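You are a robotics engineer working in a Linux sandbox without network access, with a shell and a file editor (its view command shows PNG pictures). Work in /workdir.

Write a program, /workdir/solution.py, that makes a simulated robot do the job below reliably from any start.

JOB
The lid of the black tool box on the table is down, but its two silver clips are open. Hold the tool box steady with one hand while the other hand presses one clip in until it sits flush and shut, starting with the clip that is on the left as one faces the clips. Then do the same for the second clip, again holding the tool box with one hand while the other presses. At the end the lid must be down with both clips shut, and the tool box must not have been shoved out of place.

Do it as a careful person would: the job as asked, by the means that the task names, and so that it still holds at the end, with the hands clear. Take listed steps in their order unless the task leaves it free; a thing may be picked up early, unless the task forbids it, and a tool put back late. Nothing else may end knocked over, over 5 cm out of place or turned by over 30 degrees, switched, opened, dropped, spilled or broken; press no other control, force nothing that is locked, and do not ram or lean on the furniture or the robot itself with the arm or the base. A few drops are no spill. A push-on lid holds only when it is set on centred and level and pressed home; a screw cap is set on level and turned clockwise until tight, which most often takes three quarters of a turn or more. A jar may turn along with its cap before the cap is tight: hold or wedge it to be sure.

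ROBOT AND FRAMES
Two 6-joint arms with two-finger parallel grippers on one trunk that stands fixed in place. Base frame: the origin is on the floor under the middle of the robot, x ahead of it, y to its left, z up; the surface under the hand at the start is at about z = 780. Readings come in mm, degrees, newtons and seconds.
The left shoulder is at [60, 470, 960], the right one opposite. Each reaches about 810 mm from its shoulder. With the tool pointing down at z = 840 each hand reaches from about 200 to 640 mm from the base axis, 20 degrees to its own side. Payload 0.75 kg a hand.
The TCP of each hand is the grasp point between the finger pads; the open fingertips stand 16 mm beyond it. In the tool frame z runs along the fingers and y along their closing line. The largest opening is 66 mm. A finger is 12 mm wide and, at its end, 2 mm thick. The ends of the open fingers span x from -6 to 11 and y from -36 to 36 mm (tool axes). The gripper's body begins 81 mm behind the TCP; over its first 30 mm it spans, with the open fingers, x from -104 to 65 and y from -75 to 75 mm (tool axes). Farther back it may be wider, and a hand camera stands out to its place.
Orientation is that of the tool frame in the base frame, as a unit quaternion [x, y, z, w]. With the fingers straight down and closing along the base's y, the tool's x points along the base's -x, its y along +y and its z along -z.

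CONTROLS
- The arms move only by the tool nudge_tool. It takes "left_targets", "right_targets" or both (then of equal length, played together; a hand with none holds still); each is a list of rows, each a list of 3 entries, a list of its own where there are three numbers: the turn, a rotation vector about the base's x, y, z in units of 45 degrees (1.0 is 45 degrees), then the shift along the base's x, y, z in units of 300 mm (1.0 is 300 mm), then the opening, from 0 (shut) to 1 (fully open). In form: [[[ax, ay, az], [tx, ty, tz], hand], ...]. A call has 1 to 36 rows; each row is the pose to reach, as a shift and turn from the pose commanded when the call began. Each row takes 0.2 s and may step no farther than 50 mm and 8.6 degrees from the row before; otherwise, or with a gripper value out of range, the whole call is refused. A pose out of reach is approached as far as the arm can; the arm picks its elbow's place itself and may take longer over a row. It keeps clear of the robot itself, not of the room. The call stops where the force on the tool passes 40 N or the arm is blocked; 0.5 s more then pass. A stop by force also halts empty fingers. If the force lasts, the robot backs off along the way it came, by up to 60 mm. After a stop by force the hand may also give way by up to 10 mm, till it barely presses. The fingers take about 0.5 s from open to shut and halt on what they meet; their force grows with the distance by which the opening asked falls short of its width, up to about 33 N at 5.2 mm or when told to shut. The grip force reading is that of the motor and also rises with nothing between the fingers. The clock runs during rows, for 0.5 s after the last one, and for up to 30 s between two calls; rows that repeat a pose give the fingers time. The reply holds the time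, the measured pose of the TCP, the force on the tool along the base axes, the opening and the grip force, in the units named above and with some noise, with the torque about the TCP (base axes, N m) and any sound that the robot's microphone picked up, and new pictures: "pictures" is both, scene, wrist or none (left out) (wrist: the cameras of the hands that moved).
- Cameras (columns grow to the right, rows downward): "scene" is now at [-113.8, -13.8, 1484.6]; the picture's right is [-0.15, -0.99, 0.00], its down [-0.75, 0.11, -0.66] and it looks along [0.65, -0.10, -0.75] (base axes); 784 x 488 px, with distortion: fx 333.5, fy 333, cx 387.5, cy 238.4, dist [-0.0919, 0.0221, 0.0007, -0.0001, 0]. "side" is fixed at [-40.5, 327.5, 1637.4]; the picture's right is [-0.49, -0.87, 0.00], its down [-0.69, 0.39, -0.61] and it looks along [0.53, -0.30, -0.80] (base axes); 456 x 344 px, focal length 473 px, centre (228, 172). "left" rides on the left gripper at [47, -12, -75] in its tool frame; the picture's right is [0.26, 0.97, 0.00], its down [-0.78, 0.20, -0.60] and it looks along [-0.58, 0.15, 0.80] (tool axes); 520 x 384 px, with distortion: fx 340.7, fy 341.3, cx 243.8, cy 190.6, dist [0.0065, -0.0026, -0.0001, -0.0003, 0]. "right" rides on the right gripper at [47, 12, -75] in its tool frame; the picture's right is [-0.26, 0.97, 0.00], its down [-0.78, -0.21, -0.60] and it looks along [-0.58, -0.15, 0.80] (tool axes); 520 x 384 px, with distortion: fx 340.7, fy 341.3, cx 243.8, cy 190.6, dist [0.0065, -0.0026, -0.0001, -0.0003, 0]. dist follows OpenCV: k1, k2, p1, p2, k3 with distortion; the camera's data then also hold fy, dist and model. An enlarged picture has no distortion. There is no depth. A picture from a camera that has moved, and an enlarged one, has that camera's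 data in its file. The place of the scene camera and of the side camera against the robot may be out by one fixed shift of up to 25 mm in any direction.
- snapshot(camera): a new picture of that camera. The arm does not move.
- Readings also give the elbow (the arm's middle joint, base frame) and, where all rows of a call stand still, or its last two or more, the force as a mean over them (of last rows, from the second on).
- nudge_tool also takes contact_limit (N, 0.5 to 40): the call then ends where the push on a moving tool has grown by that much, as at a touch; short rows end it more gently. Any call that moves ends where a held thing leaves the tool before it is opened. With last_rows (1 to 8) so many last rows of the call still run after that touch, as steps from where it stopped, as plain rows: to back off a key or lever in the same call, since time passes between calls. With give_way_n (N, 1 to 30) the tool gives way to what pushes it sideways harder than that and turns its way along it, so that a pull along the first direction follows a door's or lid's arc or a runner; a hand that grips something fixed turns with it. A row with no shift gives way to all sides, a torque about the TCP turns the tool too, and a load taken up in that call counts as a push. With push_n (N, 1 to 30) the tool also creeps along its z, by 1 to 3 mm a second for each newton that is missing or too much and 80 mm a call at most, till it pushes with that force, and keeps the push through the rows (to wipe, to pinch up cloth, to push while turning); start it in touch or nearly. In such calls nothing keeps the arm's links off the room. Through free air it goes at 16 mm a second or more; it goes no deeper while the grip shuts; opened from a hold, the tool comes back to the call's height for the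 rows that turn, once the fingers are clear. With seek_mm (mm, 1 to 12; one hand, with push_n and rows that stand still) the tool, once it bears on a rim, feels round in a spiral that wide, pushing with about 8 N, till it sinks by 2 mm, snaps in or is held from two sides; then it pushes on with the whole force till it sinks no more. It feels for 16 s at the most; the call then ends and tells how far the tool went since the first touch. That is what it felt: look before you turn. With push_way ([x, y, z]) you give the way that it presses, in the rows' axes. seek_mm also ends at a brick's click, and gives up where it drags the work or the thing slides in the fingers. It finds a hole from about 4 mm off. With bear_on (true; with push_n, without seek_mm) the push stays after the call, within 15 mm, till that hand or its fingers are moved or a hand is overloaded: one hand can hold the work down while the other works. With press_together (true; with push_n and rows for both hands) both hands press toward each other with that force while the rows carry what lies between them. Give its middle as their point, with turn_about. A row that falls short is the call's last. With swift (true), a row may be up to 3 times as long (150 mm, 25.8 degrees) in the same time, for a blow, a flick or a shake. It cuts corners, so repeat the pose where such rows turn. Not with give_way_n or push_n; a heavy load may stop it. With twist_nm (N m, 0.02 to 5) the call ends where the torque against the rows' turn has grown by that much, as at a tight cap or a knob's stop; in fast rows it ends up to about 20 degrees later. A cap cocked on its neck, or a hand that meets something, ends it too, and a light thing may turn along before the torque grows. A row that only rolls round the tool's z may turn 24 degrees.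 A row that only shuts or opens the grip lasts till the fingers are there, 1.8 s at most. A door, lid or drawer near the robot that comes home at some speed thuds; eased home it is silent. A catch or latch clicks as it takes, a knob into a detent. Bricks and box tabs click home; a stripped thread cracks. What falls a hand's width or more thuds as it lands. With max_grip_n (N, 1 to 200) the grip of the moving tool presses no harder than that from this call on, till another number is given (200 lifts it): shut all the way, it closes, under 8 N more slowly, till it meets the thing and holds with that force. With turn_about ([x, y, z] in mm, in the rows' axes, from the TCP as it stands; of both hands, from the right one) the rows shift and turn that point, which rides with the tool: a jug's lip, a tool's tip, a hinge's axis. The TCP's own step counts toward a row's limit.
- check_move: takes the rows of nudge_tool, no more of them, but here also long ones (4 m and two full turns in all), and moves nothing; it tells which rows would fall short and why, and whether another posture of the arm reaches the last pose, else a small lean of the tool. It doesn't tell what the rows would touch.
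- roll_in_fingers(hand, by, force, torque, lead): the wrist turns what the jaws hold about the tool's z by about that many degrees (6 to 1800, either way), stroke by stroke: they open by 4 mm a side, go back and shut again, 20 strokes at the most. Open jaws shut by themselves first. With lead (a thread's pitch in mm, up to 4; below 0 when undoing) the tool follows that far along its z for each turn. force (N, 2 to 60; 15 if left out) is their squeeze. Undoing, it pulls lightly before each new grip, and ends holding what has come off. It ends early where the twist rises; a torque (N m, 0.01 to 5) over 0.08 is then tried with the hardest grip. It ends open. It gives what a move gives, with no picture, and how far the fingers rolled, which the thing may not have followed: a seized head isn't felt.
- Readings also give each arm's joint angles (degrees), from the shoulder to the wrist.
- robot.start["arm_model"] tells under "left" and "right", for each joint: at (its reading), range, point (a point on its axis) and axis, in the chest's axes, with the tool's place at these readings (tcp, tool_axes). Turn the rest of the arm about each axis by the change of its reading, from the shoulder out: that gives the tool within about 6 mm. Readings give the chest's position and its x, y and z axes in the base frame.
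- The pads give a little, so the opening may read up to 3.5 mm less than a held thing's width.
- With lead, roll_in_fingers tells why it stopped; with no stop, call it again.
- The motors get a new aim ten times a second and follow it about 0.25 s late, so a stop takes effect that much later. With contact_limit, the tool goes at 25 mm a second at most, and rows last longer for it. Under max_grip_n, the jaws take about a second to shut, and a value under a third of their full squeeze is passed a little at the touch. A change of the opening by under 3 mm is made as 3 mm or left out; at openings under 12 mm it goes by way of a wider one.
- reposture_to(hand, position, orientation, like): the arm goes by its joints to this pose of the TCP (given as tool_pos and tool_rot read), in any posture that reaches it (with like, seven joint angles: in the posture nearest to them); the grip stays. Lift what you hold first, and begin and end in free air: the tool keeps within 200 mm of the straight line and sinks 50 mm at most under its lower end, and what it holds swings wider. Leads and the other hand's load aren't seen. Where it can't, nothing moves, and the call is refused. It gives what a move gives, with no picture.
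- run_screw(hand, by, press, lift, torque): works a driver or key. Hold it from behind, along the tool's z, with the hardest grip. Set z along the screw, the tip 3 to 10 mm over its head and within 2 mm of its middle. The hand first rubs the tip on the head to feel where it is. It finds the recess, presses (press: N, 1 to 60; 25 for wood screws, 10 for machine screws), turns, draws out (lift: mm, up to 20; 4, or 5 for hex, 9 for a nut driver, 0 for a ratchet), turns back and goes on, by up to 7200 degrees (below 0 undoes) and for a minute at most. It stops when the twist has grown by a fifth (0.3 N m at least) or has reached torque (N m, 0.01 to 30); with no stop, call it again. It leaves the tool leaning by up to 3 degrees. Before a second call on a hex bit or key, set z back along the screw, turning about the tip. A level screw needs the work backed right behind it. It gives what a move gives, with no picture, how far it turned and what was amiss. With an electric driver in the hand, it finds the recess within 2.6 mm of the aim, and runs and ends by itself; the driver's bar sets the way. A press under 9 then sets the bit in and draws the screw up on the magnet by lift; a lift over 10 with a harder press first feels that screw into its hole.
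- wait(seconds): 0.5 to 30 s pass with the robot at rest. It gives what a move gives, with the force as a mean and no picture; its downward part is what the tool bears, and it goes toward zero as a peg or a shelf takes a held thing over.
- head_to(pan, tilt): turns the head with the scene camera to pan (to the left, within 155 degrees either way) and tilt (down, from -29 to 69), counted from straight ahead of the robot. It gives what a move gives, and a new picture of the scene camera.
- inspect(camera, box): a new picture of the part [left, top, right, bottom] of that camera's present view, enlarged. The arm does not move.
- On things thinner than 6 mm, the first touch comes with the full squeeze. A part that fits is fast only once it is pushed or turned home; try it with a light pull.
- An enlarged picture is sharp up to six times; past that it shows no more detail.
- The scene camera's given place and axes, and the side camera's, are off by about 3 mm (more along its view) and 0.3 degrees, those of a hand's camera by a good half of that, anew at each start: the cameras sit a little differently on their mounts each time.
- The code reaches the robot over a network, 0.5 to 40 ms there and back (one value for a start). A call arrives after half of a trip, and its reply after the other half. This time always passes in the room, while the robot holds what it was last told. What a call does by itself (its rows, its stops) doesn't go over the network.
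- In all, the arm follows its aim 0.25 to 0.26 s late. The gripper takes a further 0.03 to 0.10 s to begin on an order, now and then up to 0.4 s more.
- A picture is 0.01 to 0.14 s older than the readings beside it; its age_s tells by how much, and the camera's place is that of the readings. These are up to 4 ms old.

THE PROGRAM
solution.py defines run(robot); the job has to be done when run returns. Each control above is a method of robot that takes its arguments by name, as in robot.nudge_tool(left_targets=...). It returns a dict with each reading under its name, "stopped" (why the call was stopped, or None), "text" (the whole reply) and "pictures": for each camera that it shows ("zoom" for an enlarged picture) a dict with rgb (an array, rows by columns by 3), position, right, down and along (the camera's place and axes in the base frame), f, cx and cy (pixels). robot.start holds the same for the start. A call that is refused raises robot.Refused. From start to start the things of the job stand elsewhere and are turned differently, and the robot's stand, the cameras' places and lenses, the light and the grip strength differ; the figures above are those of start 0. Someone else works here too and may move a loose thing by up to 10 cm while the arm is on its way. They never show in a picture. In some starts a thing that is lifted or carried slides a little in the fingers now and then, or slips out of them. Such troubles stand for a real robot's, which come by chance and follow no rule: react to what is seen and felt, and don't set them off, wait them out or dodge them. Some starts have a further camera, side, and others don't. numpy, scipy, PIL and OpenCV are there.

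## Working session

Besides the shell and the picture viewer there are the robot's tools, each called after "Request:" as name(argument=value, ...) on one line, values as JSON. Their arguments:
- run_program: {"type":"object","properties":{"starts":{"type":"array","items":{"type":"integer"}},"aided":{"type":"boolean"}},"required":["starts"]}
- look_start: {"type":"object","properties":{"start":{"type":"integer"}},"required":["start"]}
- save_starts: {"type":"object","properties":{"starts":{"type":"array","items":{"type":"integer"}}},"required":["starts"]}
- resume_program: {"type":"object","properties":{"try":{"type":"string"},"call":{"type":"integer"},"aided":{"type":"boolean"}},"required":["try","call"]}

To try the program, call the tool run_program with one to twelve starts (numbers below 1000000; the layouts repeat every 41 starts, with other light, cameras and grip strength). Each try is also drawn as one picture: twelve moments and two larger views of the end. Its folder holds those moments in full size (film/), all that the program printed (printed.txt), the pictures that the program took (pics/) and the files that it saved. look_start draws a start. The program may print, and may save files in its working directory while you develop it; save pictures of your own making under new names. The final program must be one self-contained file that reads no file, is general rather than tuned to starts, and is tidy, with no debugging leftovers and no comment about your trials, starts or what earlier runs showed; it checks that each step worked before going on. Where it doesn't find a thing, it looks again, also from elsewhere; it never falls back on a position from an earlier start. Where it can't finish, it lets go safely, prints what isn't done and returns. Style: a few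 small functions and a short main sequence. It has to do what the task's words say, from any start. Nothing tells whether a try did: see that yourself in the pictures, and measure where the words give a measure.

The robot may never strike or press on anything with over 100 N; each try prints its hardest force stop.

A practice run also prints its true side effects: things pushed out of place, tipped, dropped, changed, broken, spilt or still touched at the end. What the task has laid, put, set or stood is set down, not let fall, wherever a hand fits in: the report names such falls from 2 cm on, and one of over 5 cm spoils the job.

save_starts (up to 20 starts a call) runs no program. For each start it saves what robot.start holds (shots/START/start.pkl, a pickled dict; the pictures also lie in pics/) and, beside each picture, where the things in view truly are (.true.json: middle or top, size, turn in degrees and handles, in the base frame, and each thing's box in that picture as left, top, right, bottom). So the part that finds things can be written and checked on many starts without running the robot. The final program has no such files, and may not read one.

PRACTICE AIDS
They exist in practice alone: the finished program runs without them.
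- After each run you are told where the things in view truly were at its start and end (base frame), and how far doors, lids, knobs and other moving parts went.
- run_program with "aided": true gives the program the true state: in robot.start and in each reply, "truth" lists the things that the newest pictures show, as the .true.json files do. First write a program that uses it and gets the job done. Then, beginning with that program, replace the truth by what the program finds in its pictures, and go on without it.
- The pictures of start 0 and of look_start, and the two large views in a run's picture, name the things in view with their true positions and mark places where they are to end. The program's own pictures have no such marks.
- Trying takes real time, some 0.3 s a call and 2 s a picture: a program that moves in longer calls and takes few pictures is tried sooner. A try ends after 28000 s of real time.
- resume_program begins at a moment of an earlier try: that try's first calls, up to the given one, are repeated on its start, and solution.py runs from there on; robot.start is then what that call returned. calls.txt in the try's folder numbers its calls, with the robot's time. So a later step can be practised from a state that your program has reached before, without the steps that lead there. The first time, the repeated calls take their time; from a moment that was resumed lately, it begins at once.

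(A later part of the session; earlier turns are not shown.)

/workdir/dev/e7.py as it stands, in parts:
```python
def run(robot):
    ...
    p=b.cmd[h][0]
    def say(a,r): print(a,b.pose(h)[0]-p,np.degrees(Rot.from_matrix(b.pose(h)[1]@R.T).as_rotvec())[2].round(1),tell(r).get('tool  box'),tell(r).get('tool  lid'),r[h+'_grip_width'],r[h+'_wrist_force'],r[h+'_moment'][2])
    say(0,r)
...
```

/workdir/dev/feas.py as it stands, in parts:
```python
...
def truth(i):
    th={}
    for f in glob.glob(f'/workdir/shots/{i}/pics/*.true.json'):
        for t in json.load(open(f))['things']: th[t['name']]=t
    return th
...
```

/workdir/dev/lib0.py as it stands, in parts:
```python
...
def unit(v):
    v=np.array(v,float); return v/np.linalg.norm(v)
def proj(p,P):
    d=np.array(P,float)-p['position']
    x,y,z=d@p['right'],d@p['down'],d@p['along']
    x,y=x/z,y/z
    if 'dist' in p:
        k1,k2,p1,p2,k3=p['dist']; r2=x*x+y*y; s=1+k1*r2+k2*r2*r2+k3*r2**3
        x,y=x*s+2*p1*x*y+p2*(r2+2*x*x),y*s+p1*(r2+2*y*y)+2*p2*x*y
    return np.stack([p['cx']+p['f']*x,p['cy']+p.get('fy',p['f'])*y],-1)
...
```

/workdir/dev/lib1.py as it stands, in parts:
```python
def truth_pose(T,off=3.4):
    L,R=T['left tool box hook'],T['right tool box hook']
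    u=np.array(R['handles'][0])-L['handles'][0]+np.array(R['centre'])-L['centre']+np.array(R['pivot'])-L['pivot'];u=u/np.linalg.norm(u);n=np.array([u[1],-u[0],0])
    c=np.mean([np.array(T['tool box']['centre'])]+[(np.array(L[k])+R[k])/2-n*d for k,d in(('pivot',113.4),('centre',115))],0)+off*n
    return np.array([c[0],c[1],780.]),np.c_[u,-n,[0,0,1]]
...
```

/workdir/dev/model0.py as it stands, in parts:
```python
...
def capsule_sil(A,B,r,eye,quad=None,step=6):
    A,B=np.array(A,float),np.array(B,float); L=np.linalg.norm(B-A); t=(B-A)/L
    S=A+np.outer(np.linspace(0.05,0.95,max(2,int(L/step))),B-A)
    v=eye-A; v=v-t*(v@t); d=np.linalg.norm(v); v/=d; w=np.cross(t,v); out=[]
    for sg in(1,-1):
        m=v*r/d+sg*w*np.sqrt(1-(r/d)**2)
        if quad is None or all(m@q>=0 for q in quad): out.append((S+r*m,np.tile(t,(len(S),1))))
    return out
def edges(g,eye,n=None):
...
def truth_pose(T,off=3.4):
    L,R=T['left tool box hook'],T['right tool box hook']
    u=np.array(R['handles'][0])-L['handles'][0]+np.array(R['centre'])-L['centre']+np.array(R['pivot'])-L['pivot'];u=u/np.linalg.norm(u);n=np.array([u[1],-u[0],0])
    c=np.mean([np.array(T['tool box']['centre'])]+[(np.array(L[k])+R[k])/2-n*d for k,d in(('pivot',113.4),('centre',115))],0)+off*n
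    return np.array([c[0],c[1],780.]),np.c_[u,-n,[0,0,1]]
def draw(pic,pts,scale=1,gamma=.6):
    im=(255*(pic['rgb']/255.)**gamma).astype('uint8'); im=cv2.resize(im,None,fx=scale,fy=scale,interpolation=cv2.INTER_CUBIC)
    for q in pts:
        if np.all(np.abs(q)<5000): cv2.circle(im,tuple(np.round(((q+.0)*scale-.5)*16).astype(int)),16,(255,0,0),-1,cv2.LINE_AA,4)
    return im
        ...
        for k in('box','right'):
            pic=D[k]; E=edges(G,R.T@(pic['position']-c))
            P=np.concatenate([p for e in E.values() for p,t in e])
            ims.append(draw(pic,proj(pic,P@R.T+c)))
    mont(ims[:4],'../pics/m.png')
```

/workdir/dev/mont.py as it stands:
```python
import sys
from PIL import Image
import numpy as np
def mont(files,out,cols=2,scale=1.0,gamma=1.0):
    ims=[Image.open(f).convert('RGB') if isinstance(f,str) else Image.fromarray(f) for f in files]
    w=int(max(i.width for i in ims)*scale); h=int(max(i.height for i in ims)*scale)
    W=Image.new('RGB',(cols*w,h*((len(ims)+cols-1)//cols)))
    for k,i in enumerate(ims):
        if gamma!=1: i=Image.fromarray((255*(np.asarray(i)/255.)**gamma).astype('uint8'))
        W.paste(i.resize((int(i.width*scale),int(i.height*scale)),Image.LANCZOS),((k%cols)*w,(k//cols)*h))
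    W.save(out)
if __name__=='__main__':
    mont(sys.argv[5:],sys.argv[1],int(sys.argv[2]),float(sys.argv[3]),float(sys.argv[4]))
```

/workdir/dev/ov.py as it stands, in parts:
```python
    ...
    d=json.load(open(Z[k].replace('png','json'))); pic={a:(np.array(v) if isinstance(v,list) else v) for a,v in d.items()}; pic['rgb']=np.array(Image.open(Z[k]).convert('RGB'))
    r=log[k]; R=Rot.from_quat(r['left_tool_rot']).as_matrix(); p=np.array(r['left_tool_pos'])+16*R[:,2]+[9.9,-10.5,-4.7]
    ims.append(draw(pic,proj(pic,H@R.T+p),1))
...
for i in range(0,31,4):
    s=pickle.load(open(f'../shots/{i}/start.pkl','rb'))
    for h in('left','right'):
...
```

View /workdir/pics/m.png

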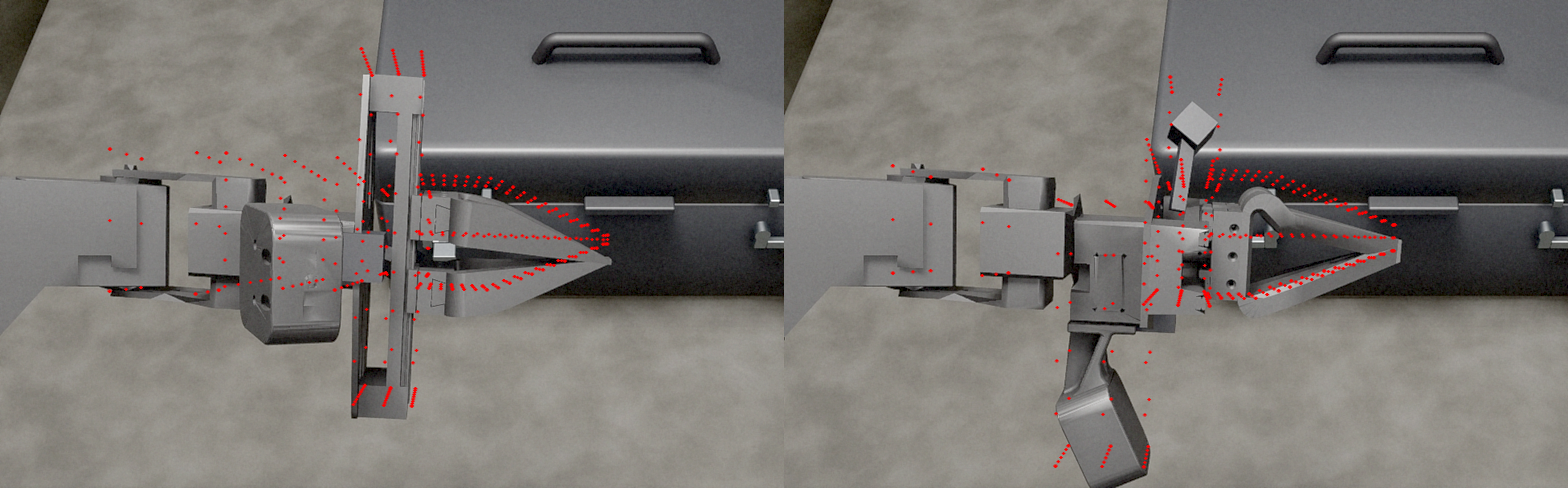

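```bash
cd /workdir/dev; cat > calib.py <<'E'
from model0 import *
from scipy.ndimage import gaussian_filter
import glob
G=dict(hl=200.,hd=103.,top=178.,r=9.,seam=124.,hu=53.,hu0=66.,hz=200.,hr=6.,hy=0.,
 face=105.,h0=108.,h1=113.8,tn=127.4,t0=136.5,t1=153.5,tz0=81.,tz1=87.,b0=155.4,b1=162.4,bz0=81.5,bz1=104.8,pw=3.5,pz0=134.4,pz1=141.7,pn=117.7,lt=34.3,ltn=117.,ltz0=126.,ltz1=133.5,gu0=95.,gu1=135.,gy=107.,gz=124.,gr=4.,bot=3.)
def cuboids(g):
    C={'lift':([-g['lt'],-g['ltn'],g['ltz0']],[g['lt'],-g['face'],g['ltz1']])}
    for s in(1,-1):
        for k,(u0,u1,n0,n1,z0,z1) in dict(tab=(g['t0'],g['t1'],g['h1'],g['tn'],g['tz0'],g['tz1']),beak=(g['b0'],g['b1'],g['h0'],g['h1'],g['bz0'],g['bz1']),bar=(115,g['b0'],g['h0'],g['h1'],g['tz0'],g['tz1']),pin=(110-g['pw'],110+g['pw'],g['face'],g['pn'],g['pz0'],g['pz1'])).items():
            C[k,s]=([min(s*u0,s*u1),-n1,z0],[max(s*u0,s*u1),-n0,z1])
    return {k:np.array(v,float) for k,v in C.items()}
def allE(g,eye):
    E={}
    for k,e in edges(g,eye).items():
        for j,(p,t) in enumerate(e): E[k,j]=(p[np.linspace(0,len(p)-1,2).astype(int)],)
    for k,(lo,hi) in cuboids(g).items():
        for a in range(3):
            b,c=(a+1)%3,(a+2)%3
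            for i in(0,1):
                for j in(0,1):
                    A=lo.copy();A[b]=(lo,hi)[i][b];A[c]=(lo,hi)[j][c];Bp=A.copy();Bp[a]=hi[a]
                    fb=(eye[b]-A[b])*(2*i-1)>0; fc=(eye[c]-A[c])*(2*j-1)>0
                    if fb!=fc: E[k,a,i,j]=(np.array([A+.15*(Bp-A),A+.85*(Bp-A)]),)
    for s in(1,-1):
        for j,(p,t) in enumerate(capsule_sil([s*g['gu0'],g['gy'],g['gz']],[s*g['gu1'],g['gy'],g['gz']],g['gr'],eye)): E['hinge',s,j]=(p[[0,-1]],)
        for u in('gu0','gu1'): E['hend',s,u]=(np.array([[s*g[u],g['gy']+2,g['gz']+2.5],[s*g[u],g['gy']+3,g['gz']-1]]),)
    return {k:v[0] for k,v in E.items()}
def hidden(P,eye,lo,hi):
    d=eye-P; t0=(lo-P)/d; t1=(hi-P)/d
    return np.minimum(np.maximum(t0,t1).min(1),1)>np.maximum(np.minimum(t0,t1).max(1),0)
D={int(f.split('start')[1].split('/')[0]):pickle.load(open(f,'rb')) for f in glob.glob('../runs/005_*/data.pkl')}
for d in D.values():
    for k in('box','left','right'):
        I=np.log(d[k]['rgb'].astype('f4')+12); d[k]['g']=np.stack([gaussian_filter(I,(1,1,0),order=o) for o in((0,1,0),(1,0,0))])
def pose(d,x):
    c,R=truth_pose(d['truth']); return c+x[:3],Rot.from_euler('z',x[3],degrees=True).as_matrix()@R
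def match(d,x,g,L,views):
    c,R=pose(d,x); M=[]
    for k in views:
        pic=d[k]; eye=R.T@(pic['position']-c); C=cuboids(g); sc=pic['f']/np.linalg.norm(eye)
        for key,AB in allE(g,eye).items():
            n=max(2,int(np.linalg.norm(AB[1]-AB[0])*sc/6)); w=np.linspace(0,1,n)[:,None]; P=AB[0]+w*(AB[1]-AB[0]); ok=np.ones(n,bool)
            if len(key)>2:
                ok&=~hidden(P,eye,np.array([-200,-g['hd'],0]),np.array([200,g['hd'],g['top']-3]))
                for lo,hi in C.values(): ok&=~hidden(P,eye,lo+.2,hi-.2)
            q=proj(pic,P@R.T+c)-.5; t=unit(q[-1]-q[0]); m=np.array([-t[1],t[0]]); o=np.arange(-L*sc,L*sc+.01,.25)
            S=q[:,None]+o[None,:,None]*m
            ok&=((S>3)&(S<[780,484])).all((1,2))
            if not ok.any(): continue
            r=np.sqrt(sum((m[0]*map_coordinates(pic['g'][0][...,ch],[S[...,1],S[...,0]],order=1)+m[1]*map_coordinates(pic['g'][1][...,ch],[S[...,1],S[...,0]],order=1))**2 for ch in range(3)))
            j=r.argmax(1); ok&=(r.max(1)>.025)&(j>0)&(j<len(o)-1)
            if ok.any(): M.append((k,key,w[ok],S[np.arange(n),j][ok],m,sc))
    return M
def resid(d,x,g,M):
    c,R=pose(d,x); E=allE(g,R.T@(d['box']['position']-c)); out=[]
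    for k,key,w,q,m,sc in M:
        if key not in E: out.append(np.zeros(len(w))); continue
        AB=E[key]; out.append((proj(d[k],(AB[0]+w*(AB[1]-AB[0]))@R.T+c)-.5-q)@m/sc)
    return np.concatenate(out)
X={}
for s,d in D.items():
    best=None
    for dx in(-12,12):
      for dy in(-12,12):
        x=np.array([dx,dy,0,0.])
        for L in(20,10,5,3):
            M=match(d,x,G,L,['box']); x=least_squares(lambda x:resid(d,x,G,M),x,loss='cauchy',f_scale=L/4,max_nfev=5).x
        sc=(np.abs(resid(d,x,G,M))<1.2).sum()
        if best is None or sc>best[0]: best=(sc,x)
    X[s]=best[1]
free=[k for k in G if k not in('hl','seam','bot','hy')]
for L in(5,4,3,2,1.5,1.5):
    Ms={s:match(d,X[s],G,L,['box','left','right']) for s,d in D.items()}
    for it in range(2):
        N=len(free)+4*len(D); A=np.eye(N)*.3; bb=np.zeros(N); al=[]
        for i,(s,d) in enumerate(D.items()):
            r=resid(d,X[s],G,Ms[s]); J=np.zeros((len(r),N))
            for j,k in enumerate(free): J[:,j]=(resid(d,X[s],dict(G,**{k:G[k]+.01}),Ms[s])-r)/.01
            for j in range(4): J[:,len(free)+4*i+j]=(resid(d,X[s]+.01*np.eye(4)[j],G,Ms[s])-r)/.01
            J=np.clip(J,-6,6); w=1/(1+(r/(L/4))**2); A+=J.T@(w[:,None]*J); bb-=J.T@(w*r); al+=list(r)
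        dx=np.linalg.solve(A,bb)
        for j,k in enumerate(free): G[k]+=dx[j]
        for i,s in enumerate(D): X[s]=X[s]+dx[len(free)+4*i:][:4]
    print(L,np.median(np.abs(al)))
print({k:round(float(v),1) for k,v in G.items()})
for s in X: print(s,X[s])
pickle.dump((G,X),open('calib.pkl','wb'))
from mont import mont
ims=[]
for s,k in((19,'right'),(9,'left'),(13,'box'),(3,'box')):
    c,R=pose(D[s],X[s]); E=allE(G,R.T@(D[s][k]['position']-c))
    ims.append(draw(D[s][k],proj(D[s][k],np.concatenate([np.linspace(*AB,max(2,int(np.linalg.norm(AB[1]-AB[0])/5))) for AB in E.values()])@R.T+c)))
mont(ims,'../pics/m.png')
E
time python3 calib.py
```

```text
5 0.53465978732752
4 0.3337552182038943
3 0.2882847682072686
2 0.2550838325419579
1.5 0.20958229665219075
1.5 0.20052765428928157
{'hl': 200.0, 'hd': 104.3, 'top': 181.3, 'r': 14.4, 'seam': 124.0, 'hu': 59.1, 'hu0': 67.6, 'hz': 197.0, 'hr': 5.9, 'hy': 0.0, 'face': 104.9, 'h0': 107.0, 'h1': 112.4, 'tn': 126.0, 't0': 136.5, 't1': 153.0, 'tz0': 84.2, 'tz1': 86.6, 'b0': 154.6, 'b1': 162.4, 'bz0': 79.5, 'bz1': 102.9, 'pw': 3.2, 'pz0': 138.7, 'pz1': 140.1, 'pn': 115.8, 'lt': 33.9, 'ltn': 117.7, 'ltz0': 131.1, 'ltz1': 132.0, 'gu0': 99.3, 'gu1': 132.3, 'gy': 107.6, 'gz': 122.5, 'gr': 3.7, 'bot': 3.0}
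13 [  0.99 -16.9    3.08  -0.17]
4 [-11.85  12.62  -5.59   0.26]
1 [-13.42  10.68  -1.54   0.15]
9 [ 0.83  1.73 -3.63 -0.05]
6 [18.66 -8.46 -6.94 -0.23]
19 [  7.44 -10.38  -2.01  -0.06]
5 [ 3.96 18.58 -1.3   0.13]
26 [-9.27  7.18 -1.64 -0.24]
3 [ 19.08 -13.85  -2.97  -0.19]
2 [9.14 4.97 4.44 0.06]
10 [-13.77  -1.38  -2.81  -0.06]
0 [ -3.11 -17.77  -6.84  -0.07]
real	0m37.507s
user	0m50.616s
sys	0m0.507s
```

View /workdir/pics/m.png

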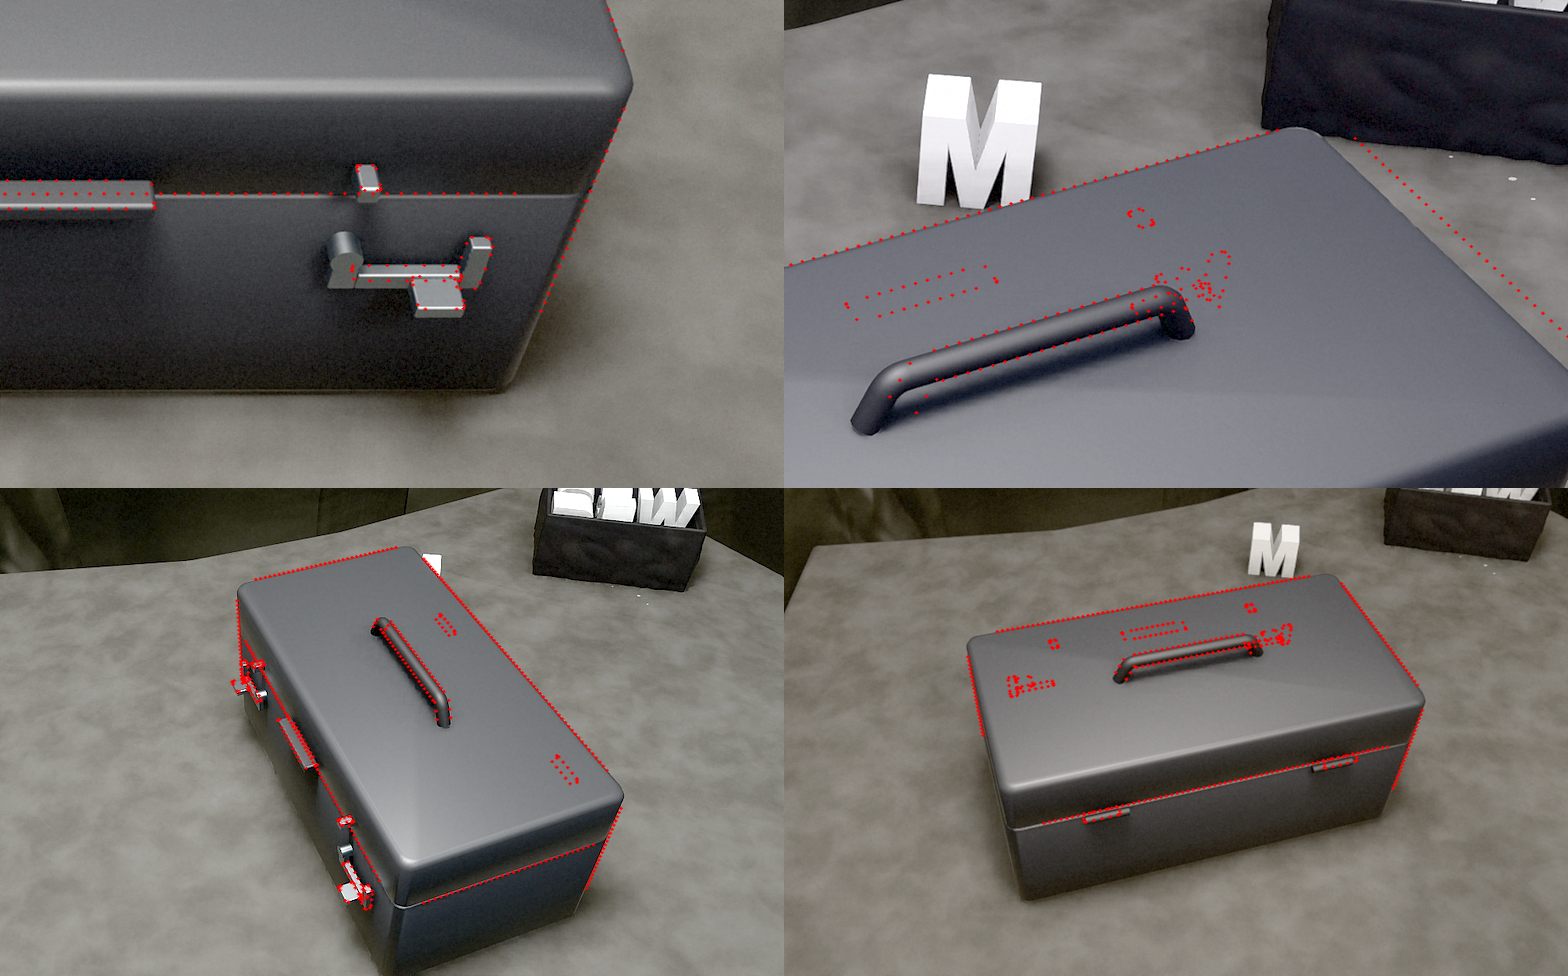

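```bash
cd /workdir/dev; cat > p1_geom.py <<'E'
"""Shut the tool box's two clips, the left one first, while the other hand holds the box down.

Each clip is a hook that swings in the plane of the front face, up and over a pin on the lid.
Poses are 4 x 4 matrices in mm. A hand's pose is that of its fingertips. The box frame stands on
the table under the box's middle: x to the right as one faces the clips, y to the back, z up.
"""
from functools import lru_cache
from itertools import product

import cv2
import numpy as np
from numpy.linalg import inv, norm
from scipy.ndimage import distance_transform_edt
from scipy.spatial.distance import cdist
from scipy.spatial.transform import Rotation

X, Y, Z = np.eye(3)

# The tool box. Parts are blocks (lowest corner, highest corner); those of a clip are the right one's, open.
TABLE_Z = 780.0
HALF_LENGTH, HALF_DEPTH, HEIGHT, SEAM, ROUNDING = 200.0, 104.5, 180.0, 124.0, 12.0
HANDLE_Z, HANDLE_RADIUS = 199.0, 6.0
LIFT_TAB = ([-34.5, -117.5, 126], [34.5, -104.5, 133.5])
HINGE = ([99, 104.5, 120], [133, 111, 127])
PIN = ([106.5, -116.5, 134.5], [113.5, -104.5, 141.5])
PIVOT = np.array([110.0, -110.0, 98.0])
HOOK = (([104.5, -113, 81], [115.5, -107, 103.5]),      # root
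        ([115.5, -113, 81], [155.5, -107, 87]),         # bar
        ([155.5, -113, 81], [162.5, -107, 104.5]),      # beak
        ([136.5, -126.5, 81], [153.5, -113, 87]))       # thumb tab
CLIP_MIDDLE = np.array([132.0, -112.0, 112.0])
SIDES = {"left": -1, "right": 1}
OPEN, SHUT = 0.0, 90.0                                  # degrees that a hook has swung up

# The robot.
SHOULDER = {"left": np.array([60.0, 470.0, 960.0]), "right": np.array([60.0, -470.0, 960.0])}
OTHER = {"left": "right", "right": "left"}
UPPER_ARM, FOREARM, HAND, TIP_BEYOND_TCP, JAW = 305.9, 300.0, 215.7, 16.0, 66.0
CAMERA = np.array([47.0, 0.0, -91.0])                   # a hand's camera, from the fingertips


# ---------------------------------------------------------------- poses and shapes

def pose(position=(0, 0, 0), axes=np.eye(3)):
    position, axes = np.asarray(position, float), np.asarray(axes, float)
    out = np.zeros(np.broadcast_shapes(position.shape[:-1], axes.shape[:-2]) + (4, 4))
    out[..., :3, :3], out[..., :3, 3], out[..., 3, 3] = axes, position, 1
    return out


def turn(degrees):
    """The rotation matrices of rotation vectors."""
    degrees = np.asarray(degrees, float)
    return Rotation.from_rotvec(degrees.reshape(-1, 3), degrees=True).as_matrix().reshape(degrees.shape + (3,))


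def about(axis, degrees):
    return turn(np.multiply.outer(degrees, axis))


def place(poses, points):
    return np.asarray(points, float) @ np.swapaxes(poses[..., :3, :3], -1, -2) + poses[..., None, :3, 3]


def moved(poses, shift=(0, 0, 0), degrees=(0, 0, 0)):
    """Poses shifted, and turned about their own origins, along the outer axes."""
    return pose(poses[..., :3, 3] + shift, turn(degrees) @ poses[..., :3, :3])


def change(start, end):
    """The shift and the turn for which moved(start, ...) is end."""
    spin = end[..., :3, :3] @ np.swapaxes(start[..., :3, :3], -1, -2)
    degrees = Rotation.from_matrix(spin.reshape(-1, 3, 3)).as_rotvec(degrees=True)
    return end[..., :3, 3] - start[..., :3, 3], degrees.reshape(spin.shape[:-1])


def mirror(side):
    return np.diag([side, 1.0, 1.0, 1.0])


def hook_frame(side, swing):
    """Takes the parts of the open right hook to the hook of that side, swung up by so much."""
    return mirror(side) @ pose(PIVOT, about(-Y, swing)) @ pose(-PIVOT)


def skin(block, step):
    """Points all over a block's faces."""
    low, high = np.array(block, float)
    grid = np.array(list(product(*[np.linspace(a, b, int((b - a) / step) + 2) for a, b in zip(low, high)])))
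    return grid[((grid == low) | (grid == high)).any(1)]


@lru_cache
def hand_parts(opening):
    """The convex parts of a hand, each as points on its faces, in the frame of the fingertips."""
    parts = []
    for side in (-1, 1):
        sections = [(depth, min(6 + 0.36 * depth, 28), min(2 + 0.4 * depth, 24)) for depth in range(0, 86, 7)]
        parts.append(np.array([(x, side * (opening / 2 + y), -depth) for depth, wide, thick in sections
                               for x in np.linspace(-wide, wide, 4) for y in (0, thick)]))
    blocks = (([-31, -75, -112], [30, 75, -85]), ([30, -22, -104], [65, 22, -80]),
              ([-108, -24, -152], [12, 24, -110]), ([-25, -30, -235], [25, 30, -150]))
    return parts + [skin(block, 24) for block in blocks]


def block_gap(points, block, rounding=0.0):
    low, high = np.array(block, float)
    out = np.abs(points - (low + high) / 2) - (high - low) / 2 + rounding
    return norm(np.maximum(out, 0), axis=-1) + np.minimum(out.max(-1), 0) - rounding


def box_gap(points):
    """How far points in the box frame are from the box's shell and from the table."""
    shell = ([-HALF_LENGTH, -HALF_DEPTH, -50], [HALF_LENGTH, HALF_DEPTH, HEIGHT])
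    return np.minimum(block_gap(points, shell, ROUNDING), points[..., 2])


# ---------------------------------------------------------------- arm kinematics

def forward(hand, joints):
    """The fingertips' pose, the elbow and the wrist.

    Joints: heading, upper arm from upright, elbow bend, forearm roll, wrist bend, hand roll.
    """
    heading, lean, bend, roll, pitch, spin = np.moveaxis(joints, -1, 0)
    upper = about(Z, heading) @ about(Y, lean)
    fore = upper @ about(Y, bend)
    axes = fore @ about(Z, roll) @ about(Y, pitch) @ about(Z, spin)
    elbow = SHOULDER[hand] + UPPER_ARM * upper[..., 2]
    wrist = elbow + FOREARM * fore[..., 2]
    return pose(wrist + HAND * axes[..., 2], axes), elbow, wrist


def inverse(hand, poses):
    """The joints for fingertip poses, and how far the wrist then is from the shoulder."""
    wrist = poses[..., :3, 3] - HAND * poses[..., :3, 2] - SHOULDER[hand]
    reach = norm(wrist, axis=-1)
    bend = np.arccos(np.clip((reach ** 2 - UPPER_ARM ** 2 - FOREARM ** 2) / (2 * UPPER_ARM * FOREARM), -1, 1))
    lean = np.arccos(wrist[..., 2] / reach) - np.arctan2(FOREARM * np.sin(bend), UPPER_ARM + FOREARM * np.cos(bend))
    heading, lean, bend = np.degrees([np.arctan2(wrist[..., 1], wrist[..., 0]), lean, bend])
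    rest = np.swapaxes(about(Z, heading) @ about(Y, lean + bend), -1, -2) @ poses[..., :3, :3]
    angles = np.degrees([np.arctan2(rest[..., 1, 2], rest[..., 0, 2]), np.arccos(np.clip(rest[..., 2, 2], -1, 1)),
                         np.arctan2(rest[..., 2, 1], -rest[..., 2, 0])])
    return np.stack([heading, lean, bend, *angles], -1), reach


def arm_parts(hand, tip, opening):
    """The convex parts of a whole arm in the base frame, each as points on its faces."""
    _, elbow, wrist = forward(hand, inverse(hand, tip)[0])
    ball = 36 * np.r_[np.eye(3), -np.eye(3)]
    links = [(np.linspace(a, b, 8)[:, None] + ball).reshape(-1, 3) for a, b in ((SHOULDER[hand], elbow), (elbow, wrist))]
    return [place(tip, part) for part in hand_parts(opening)] + links

E
cat > p2_vis.py <<'E'

# ---------------------------------------------------------------- finding the box in a picture

def outline_of_rod(start, end, radius, eye, facing=()):
    """The lines where sight grazes a rod; of a rounded edge, those on the quarter that `facing` spans."""
    start, end = np.array(start, float), np.array(end, float)
    along = (end - start) / norm(end - start)
    toward = eye - start - along * ((eye - start) @ along)
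    sine = min(radius / norm(toward), 1)
    toward /= norm(toward)
    outs = [toward * sine + side * np.cross(along, toward) * np.sqrt(1 - sine ** 2) for side in (-1, 1)]
    return [(start + radius * out, end + radius * out) for out in outs if all(out @ way >= 0 for way in facing)]


def outline_of_block(block, frame, eye):
    """The edges between a block's seen and unseen faces."""
    ends = np.array(block, float)
    eye = place(inv(frame), [eye])[0]
    seen = np.array([eye < ends[0], eye > ends[1]])
    lines = []
    for axis, i, j in product(range(3), (0, 1), (0, 1)):
        a, b = (axis + 1) % 3, (axis + 2) % 3
        if seen[i, a] != seen[j, b]:
            line = ends.copy()
            line[:, a], line[:, b] = ends[i, a], ends[j, b]
            lines.append(place(frame, line))
    return lines


def outline_of_shell(eye):
    a, b, c = HALF_LENGTH - ROUNDING, HALF_DEPTH - ROUNDING, HEIGHT - ROUNDING
    lines = outline_of_rod([-50, 0, HANDLE_Z], [50, 0, HANDLE_Z], HANDLE_RADIUS, eye) if eye[2] > HEIGHT else []
    for s in (-1, 1):
        lines += outline_of_rod([-a, s * b, c], [a, s * b, c], ROUNDING, eye, (s * Y, Z))
        lines += outline_of_rod([s * a, -b, c], [s * a, b, c], ROUNDING, eye, (s * X, Z))
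        for t in (-1, 1):
            lines += outline_of_rod([s * a, t * b, 15], [s * a, t * b, c], ROUNDING, eye, (s * X, t * Y))
        if eye[2] > HEIGHT:
            lines += outline_of_rod([s * 56, 0, HANDLE_Z - 3], [s * 65, 0, HEIGHT], HANDLE_RADIUS, eye)
        for height in (SEAM, 3):
            if s * eye[1] > HALF_DEPTH + 20:
                lines.append(([-a, s * HALF_DEPTH, height], [a, s * HALF_DEPTH, height]))
            if s * eye[0] > HALF_LENGTH + 20:
                lines.append(([s * HALF_LENGTH, -b, height], [s * HALF_LENGTH, b, height]))
    return lines


def hidden_by(block, frame, points, eye):
    low, high = np.array(block, float)
    points, eye = place(inv(frame), points), place(inv(frame), [eye])
    with np.errstate(divide="ignore", invalid="ignore"):
        crossings = np.sort([(low + 0.3 - points) / (eye - points), (high - 0.3 - points) / (eye - points)], 0)
    return np.maximum(crossings[0].max(1), 0) < np.minimum(crossings[1].min(1), 1)


def sample(lines, step):
    """Points along lines: rows of position and direction."""
    rows = [np.zeros((0, 6))]
    for start, end in np.array(lines, float):
        count = max(round(norm(end - start) / step), 1)
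        points = start + np.outer((np.arange(count) + 0.5) / count, end - start)
        rows.append(np.c_[points, np.tile((end - start) / norm(end - start), (count, 1))])
    return np.concatenate(rows)


def hook_blocks(side, swing):
    return [(block, hook_frame(side, swing)) for block in HOOK]


def edges_of_blocks(blocks, eye, step):
    edges = sample([line for block, frame in blocks for line in outline_of_block(block, frame, eye)], step)
    shell = ([-HALF_LENGTH + 3, -HALF_DEPTH, 0], [HALF_LENGTH - 3, HALF_DEPTH, HEIGHT - 6])
    hidden = [hidden_by(block, frame, edges[:, :3], eye) for block, frame in blocks + [(shell, np.eye(4))]]
    return edges[~np.any(hidden, 0)]


def edges_of_box(eye, swings, step):
    """What shows of the box from a place in its frame, with the hooks in `swings` (side: degrees)."""
    blocks = [(LIFT_TAB, np.eye(4))] + [(part, mirror(side)) for part in (PIN, HINGE) for side in (-1, 1)]
    blocks += [block for side, swing in swings.items() for block in hook_blocks(side, swing)]
    return np.r_[sample(outline_of_shell(eye), step), edges_of_blocks(blocks, eye, step / 3)]


class View:
    """A picture's edges, sorted by direction, for matching the box's outline against them."""
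    DIRECTIONS = 12

    def __init__(self, picture, in_the_way=()):
        self.camera = pose(picture["position"], np.c_[picture["right"], picture["down"], picture["along"]])
        self.focal = np.array([picture["f"], picture.get("fy", picture["f"])])
        self.centre = np.array([picture["cx"], picture["cy"]]) - 0.5
        rgb = np.ascontiguousarray(picture["rgb"], np.uint8)
        if "dist" in picture:
            lens = np.array([[self.focal[0], 0, self.centre[0]], [0, self.focal[1], self.centre[1]], [0, 0, 1]])
            rgb = cv2.undistort(rgb, lens, np.array(picture["dist"], float))
        self.rgb = rgb
        self.free = np.pad(np.ones(np.subtract(rgb.shape[:2], 8), np.uint8), 4)
        for part in in_the_way:
            part = place(inv(self.camera), part)
            if (part[:, 2] > 10).sum() > 2:
                cv2.fillConvexPoly(self.free, cv2.convexHull(self.pixels(part[part[:, 2] > 10]).astype(np.int32)), 0)
        self.free = cv2.erode(self.free, np.ones((7, 7), np.uint8)).astype(bool)
        self.find_edges()

    def find_edges(self):
        log = np.log(self.rgb.astype(np.float32) + 20)
        grey = log.mean(2, keepdims=True)
        channels = np.dstack([cv2.GaussianBlur(grey, (0, 0), 1.1), 2 * cv2.GaussianBlur(log - grey, (0, 0), 1.6)])
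        dy, dx = np.gradient(channels, axis=(0, 1))
        doubled = ((dx + 1j * dy) ** 2).sum(2)
        strength, across = np.sqrt(np.abs(doubled)), np.angle(doubled) / 2
        floor = max(2.5 * np.median(strength), 0.006)
        slopes = [np.clip(100 * strength / floor * way(across), -3e4, 3e4).astype(np.int16) for way in (np.cos, np.sin)]
        self.edge = (cv2.Canny(*slopes, 90, 150, L2gradient=True) > 0) & self.free
        self.weight = strength / (strength + floor)
        self.nearest = np.array([
            distance_transform_edt(~(self.edge & (np.cos(2 * (across - angle)) > 0.83)), None, False, True)[::-1]
            for angle in np.arange(self.DIRECTIONS) * np.pi / self.DIRECTIONS], np.int16).transpose(0, 2, 3, 1)

    def pixels(self, points):
        return points[..., :2] / np.maximum(points[..., 2:], 1) * self.focal + self.centre

    def eye(self, box):
        return (inv(box) @ self.camera)[:3, 3]

    def match(self, boxes, edges):
        """For each pose and edge point: where it is, its normal, the way to the nearest like edge, and that one's weight."""
        boxes = inv(self.camera) @ boxes
        points = place(boxes, edges[:, :3])
        pixels = self.pixels(points)
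        along = self.pixels(place(boxes, edges[:, :3] + edges[:, 3:])) - pixels
        across = np.arctan2(along[..., 0], -along[..., 1])
        column, row = np.moveaxis(np.clip(pixels + 0.5, 0, np.subtract(self.free.shape[::-1], 1)).astype(int), -1, 0)
        found = self.nearest[np.round(across / np.pi * self.DIRECTIONS).astype(int) % self.DIRECTIONS, row, column]
        seen = self.free[row, column] & (points[..., 2] > 40)
        normals = np.stack([np.cos(across), np.sin(across)], -1)
        return points, normals, found - pixels, seen, self.weight[found[..., 1], found[..., 0]]

    def support(self, boxes, edges, tolerance):
        """How much of the edges the picture bears out, and how many of their points are in sight."""
        _, _, miss, seen, weight = self.match(boxes, edges)
        return (seen * weight * np.exp(-(miss ** 2).sum(-1) / (2 * tolerance ** 2))).sum(-1), seen.sum(-1)

    def score(self, boxes, edges, tolerance):
        borne_out, seen = self.support(boxes, edges, tolerance)
        return borne_out - 0.2 * seen

    def snap(self, boxes, edges, tolerances, guess, spread):
        """Pulls poses onto the picture's edges, keeping them within `spread` (mm, degrees) of the guess."""
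        axes = self.camera[:3, :3]
        for tolerance in tolerances:
            points, normals, miss, seen, weight = self.match(boxes, edges)
            depth = np.maximum(points[..., 2:], 40)
            slope = normals * self.focal / depth
            slope = np.concatenate([slope, -(slope * points[..., :2] / depth).sum(-1, keepdims=True)], -1) @ axes.T
            arms = edges[:, :3] @ np.swapaxes(boxes[:, :3, :3], 1, 2)
            rows = np.concatenate([slope, np.radians(np.cross(arms, slope))], -1)
            weight = seen * weight / (1 + (miss ** 2).sum(-1) / tolerance ** 2) ** 2 / (2 * tolerance) ** 2
            hold = spread.pull(boxes)
            normal = np.einsum("np,npi,npj->nij", weight, rows, rows) + spread.stiffness
            step = np.linalg.solve(normal, (np.einsum("np,npi->ni", weight * (miss * normals).sum(-1), rows) + hold)[..., None])[..., 0]
            boxes = moved(boxes, step[:, :3], step[:, 3:])
        return boxes

E
python3 - <<'E'
s=open('/workdir/dev/p2_vis.py').read()
s=s[:s.index('    def snap(')]+'''    def snap(self, boxes, edges, tolerances, guess, spread):
        """Pulls poses onto the picture's edges; `spread` (6 x 6) is how far they may be from the guess."""
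        stiffness = inv(spread @ spread.T)
        for tolerance in tolerances:
            points, normals, miss, seen, weight = self.match(boxes, edges)
            depth = np.maximum(points[..., 2:], 40)
            slope = normals * self.focal / depth
            slope = np.concatenate([slope, -(slope * points[..., :2] / depth).sum(-1, keepdims=True)], -1)
            slope = slope @ self.camera[:3, :3].T
            levers = edges[:, :3] @ np.swapaxes(boxes[:, :3, :3], 1, 2)
            rows = np.concatenate([slope, np.radians(np.cross(levers, slope))], -1)
            weight = seen * weight / (1 + (miss ** 2).sum(-1) / tolerance ** 2) ** 2 / (2 * tolerance) ** 2
            weighted = np.swapaxes(rows * weight[..., None], 1, 2)
            pull = weighted @ (miss * normals).sum(-1, keepdims=True)
            pull += stiffness @ np.concatenate(change(boxes, guess), -1)[..., None]
            step = np.linalg.solve(weighted @ rows + stiffness, pull)[..., 0]
            boxes = moved(boxes, step[:, :3], step[:, 3:])
        return boxes

    def fit(self, guess, spread, swings, step, tries=3000):
        """The box's pose near a guess, its score, and the share of its outline that the picture bears out."""
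        edges = edges_of_box(self.eye(guess), swings, step)
        offsets = np.random.default_rng(0).normal(size=(tries, 6)) @ spread.T
        boxes = moved(guess, offsets[:, :3], offsets[:, 3:])
        boxes = boxes[np.argsort(-self.score(boxes, edges[::3], 7))[:tries // 50]]
        boxes = self.snap(boxes, edges, (12, 9, 7, 5, 4, 3, 2, 2), guess, spread)
        box = boxes[np.argmax(self.score(boxes, edges, 1.5))]
        edges = edges_of_box(self.eye(box), swings, step)
        box = self.snap(box[None], edges, (3, 3, 2, 2, 1.5, 1.5), guess, spread)[0]
        borne_out, seen = self.support(box, edges, 1.5)
        return box, borne_out - 0.2 * seen, borne_out / max(seen, 1)


def standing(x, y, yaw):
    return pose(np.stack(np.broadcast_arrays(x, y, TABLE_Z), -1), about(Z, yaw))


def upright_spread(mm, degrees):
    return np.diag([mm, mm, 8, 0.2, 0.2, degrees])


def search_table(view):
    """The likeliest places of the box on the table, whichever way it faces."""
    found = []
    for y, yaw in product(range(-375, 451, 75), range(0, 180, 4)):
        edges = sample(outline_of_shell(view.eye(standing(520, y, yaw))), 20)
        boxes = standing(*np.array(list(product(range(280, 780, 11), range(y - 33, y + 34, 11)))).T, yaw)
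        scores = view.score(boxes, edges, 3)
        found.append((scores.max(), boxes[scores.argmax()]))
    fits = [view.fit(box, upright_spread(8, 2), {}, 10, 100) for _, box in sorted(found, key=lambda f: -f[0])[:12]]
    return max(fits, key=lambda fit: fit[1])
'''
open('/workdir/dev/p2_vis.py','w').write(s)
E
cat > dv.py <<'E'
import pickle,json,glob,time,sys
exec(''.join(open(f'/workdir/dev/{f}').read() for f in sorted(__import__('os').listdir('/workdir/dev')) if f[0]=='p' and f[1].isdigit() and f.endswith('.py')))
from mont import mont
np.set_printoptions(precision=1,suppress=True,linewidth=170)
def truth(i):
    th={}
    for f in glob.glob(f'/workdir/shots/{i}/pics/*.true.json'):
        for t in json.load(open(f))['things']: th[t['name']]=t
    return th
def true_box(T,off=3.4):
    L,R=T['left tool box hook'],T['right tool box hook']
    u=np.array(R['handles'][0])-L['handles'][0]+np.array(R['centre'])-L['centre']+np.array(R['pivot'])-L['pivot'];u[2]=0;u=u/np.linalg.norm(u);n=np.array([u[1],-u[0],0])
    c=np.mean([np.array(T['tool box']['centre']),(np.array(L['pivot'])+R['pivot'])/2-n*113.4],0)+off*n
    return pose([c[0],c[1],780.],np.c_[u,-n,[0,0,1]])
def show(v,box=None,swings={-1:0,1:0},step=8,edges=True,extra=None):
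    im=(255*(v.rgb/255.)**.6).astype('uint8'); im[~v.free]//=2
    if edges: im[v.edge]=(0,255,0)
    for b,col in((extra,(80,80,255)),(box,(255,0,0))):
        if b is None: continue
        P=place(inv(v.camera)@b,edges_of_box(v.eye(b),swings,step)[:,:3])
        for q in v.pixels(P[P[:,2]>30]): cv2.circle(im,tuple(np.round(q*16).astype(int)),18,col,-1,cv2.LINE_AA,4)
    return im
def tip_of(r,h):
    return pose(r[h+'_tool_pos'],Rotation.from_quat(r[h+'_tool_rot']).as_matrix())@pose(16*Z)
E
cat > t1.py <<'E'
from dv import *
ims=[]
for i in range(31):
    s=pickle.load(open(f'../shots/{i}/start.pkl','rb')); T=true_box(truth(i))
    t=time.time(); v=View(s['pictures']['scene'],[p for h in SHOULDER for p in arm_parts(h,tip_of(s,h),66)])
    b,sc,sh=search_table(v); d,a=change(T,b)
    print(i,d,round((a[2]+90)%180-90,1),round(sc),round(sh,2),round(time.time()-t,1),end=' | ' if i%2==0 else '\n')
    if i in(0,9,10,26): ims.append(show(v,b,{}))
mont(ims,'../pics/m.png')
E
python3 t1.py
```

```text
0 [ -3.  -18.7  -4.9] -0.9 62 0.53 4.1 | 1 [-12.    9.7  -1.5] -0.5 64 0.54 4.1
2 [12.6  4.8  2.4] 0.1 74 0.63 4.1 | 3 [13.8 -2.7  1.2] -0.7 64 0.54 4.2
4 [-15.3  10.5  -2.2] 0.1 89 0.58 4.2 | 5 [ 6.9 18.4 -3.9] 0.2 63 0.6 4.3
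6 [17.5 -7.3 -3.3] -1.1 59 0.49 4.3 | 7 [-7.8 -2.9 -5.4] -0.3 65 0.54 4.1
8 [  1.  -12.7   1.3] 0.0 124 0.69 3.9 | 9 [-5.5 13.8 -1.9] -0.2 83 0.58 3.8
10 [-10.9  -0.5  -2. ] -0.2 94 0.63 4.0 | 11 [12.   2.5 -2.4] -0.1 75 0.57 3.8
12 [-9.2 -4.2 -3.4] 0.4 95 0.6 3.8 | 13 [  5.3 -18.4  -0.3] -0.8 89 0.6 3.9
14 [14.6 -1.5 -4.2] -0.7 79 0.66 4.0 | 15 [ 5.5 -7.5 -0.3] 0.5 61 0.57 4.1
16 [-14.6   2.1  -2.6] 0.2 87 0.57 4.2 | 17 [-13.1  -4.7  -1.8] 0.6 84 0.58 4.1
18 [-13.6  -8.2  -3.2] 0.6 62 0.57 4.1 | 19 [  9.2 -10.7  -2.5] 0.3 71 0.56 4.1
20 [  7.6 -15.9  -4.1] 0.3 72 0.65 4.3 | 21 [ -4.  -15.9  -2.9] -0.2 93 0.6 4.3
22 [ -2.2 -18.6  -3.4] 0.2 76 0.56 4.3 | 23 [17.3  6.  -1.3] 0.4 91 0.64 4.0
24 [-12.   -7.9  -5.6] -0.0 96 0.65 3.9 | 25 [-3.9  5.9 -1.6] -0.3 89 0.6 4.1
26 [-5.7  8.2 -3.2] -0.3 90 0.62 4.0 | 27 [  5.4 -15.1   0.1] 0.1 88 0.66 4.2
28 [  9.3 -16.5  -5.4] -0.1 88 0.51 4.3 | 29 [-5.  19.6 -6.5] 0.3 92 0.6 4.3
30 [  5.3 -15.   -3.2] -0.1 96 0.69 4.4 | 
```

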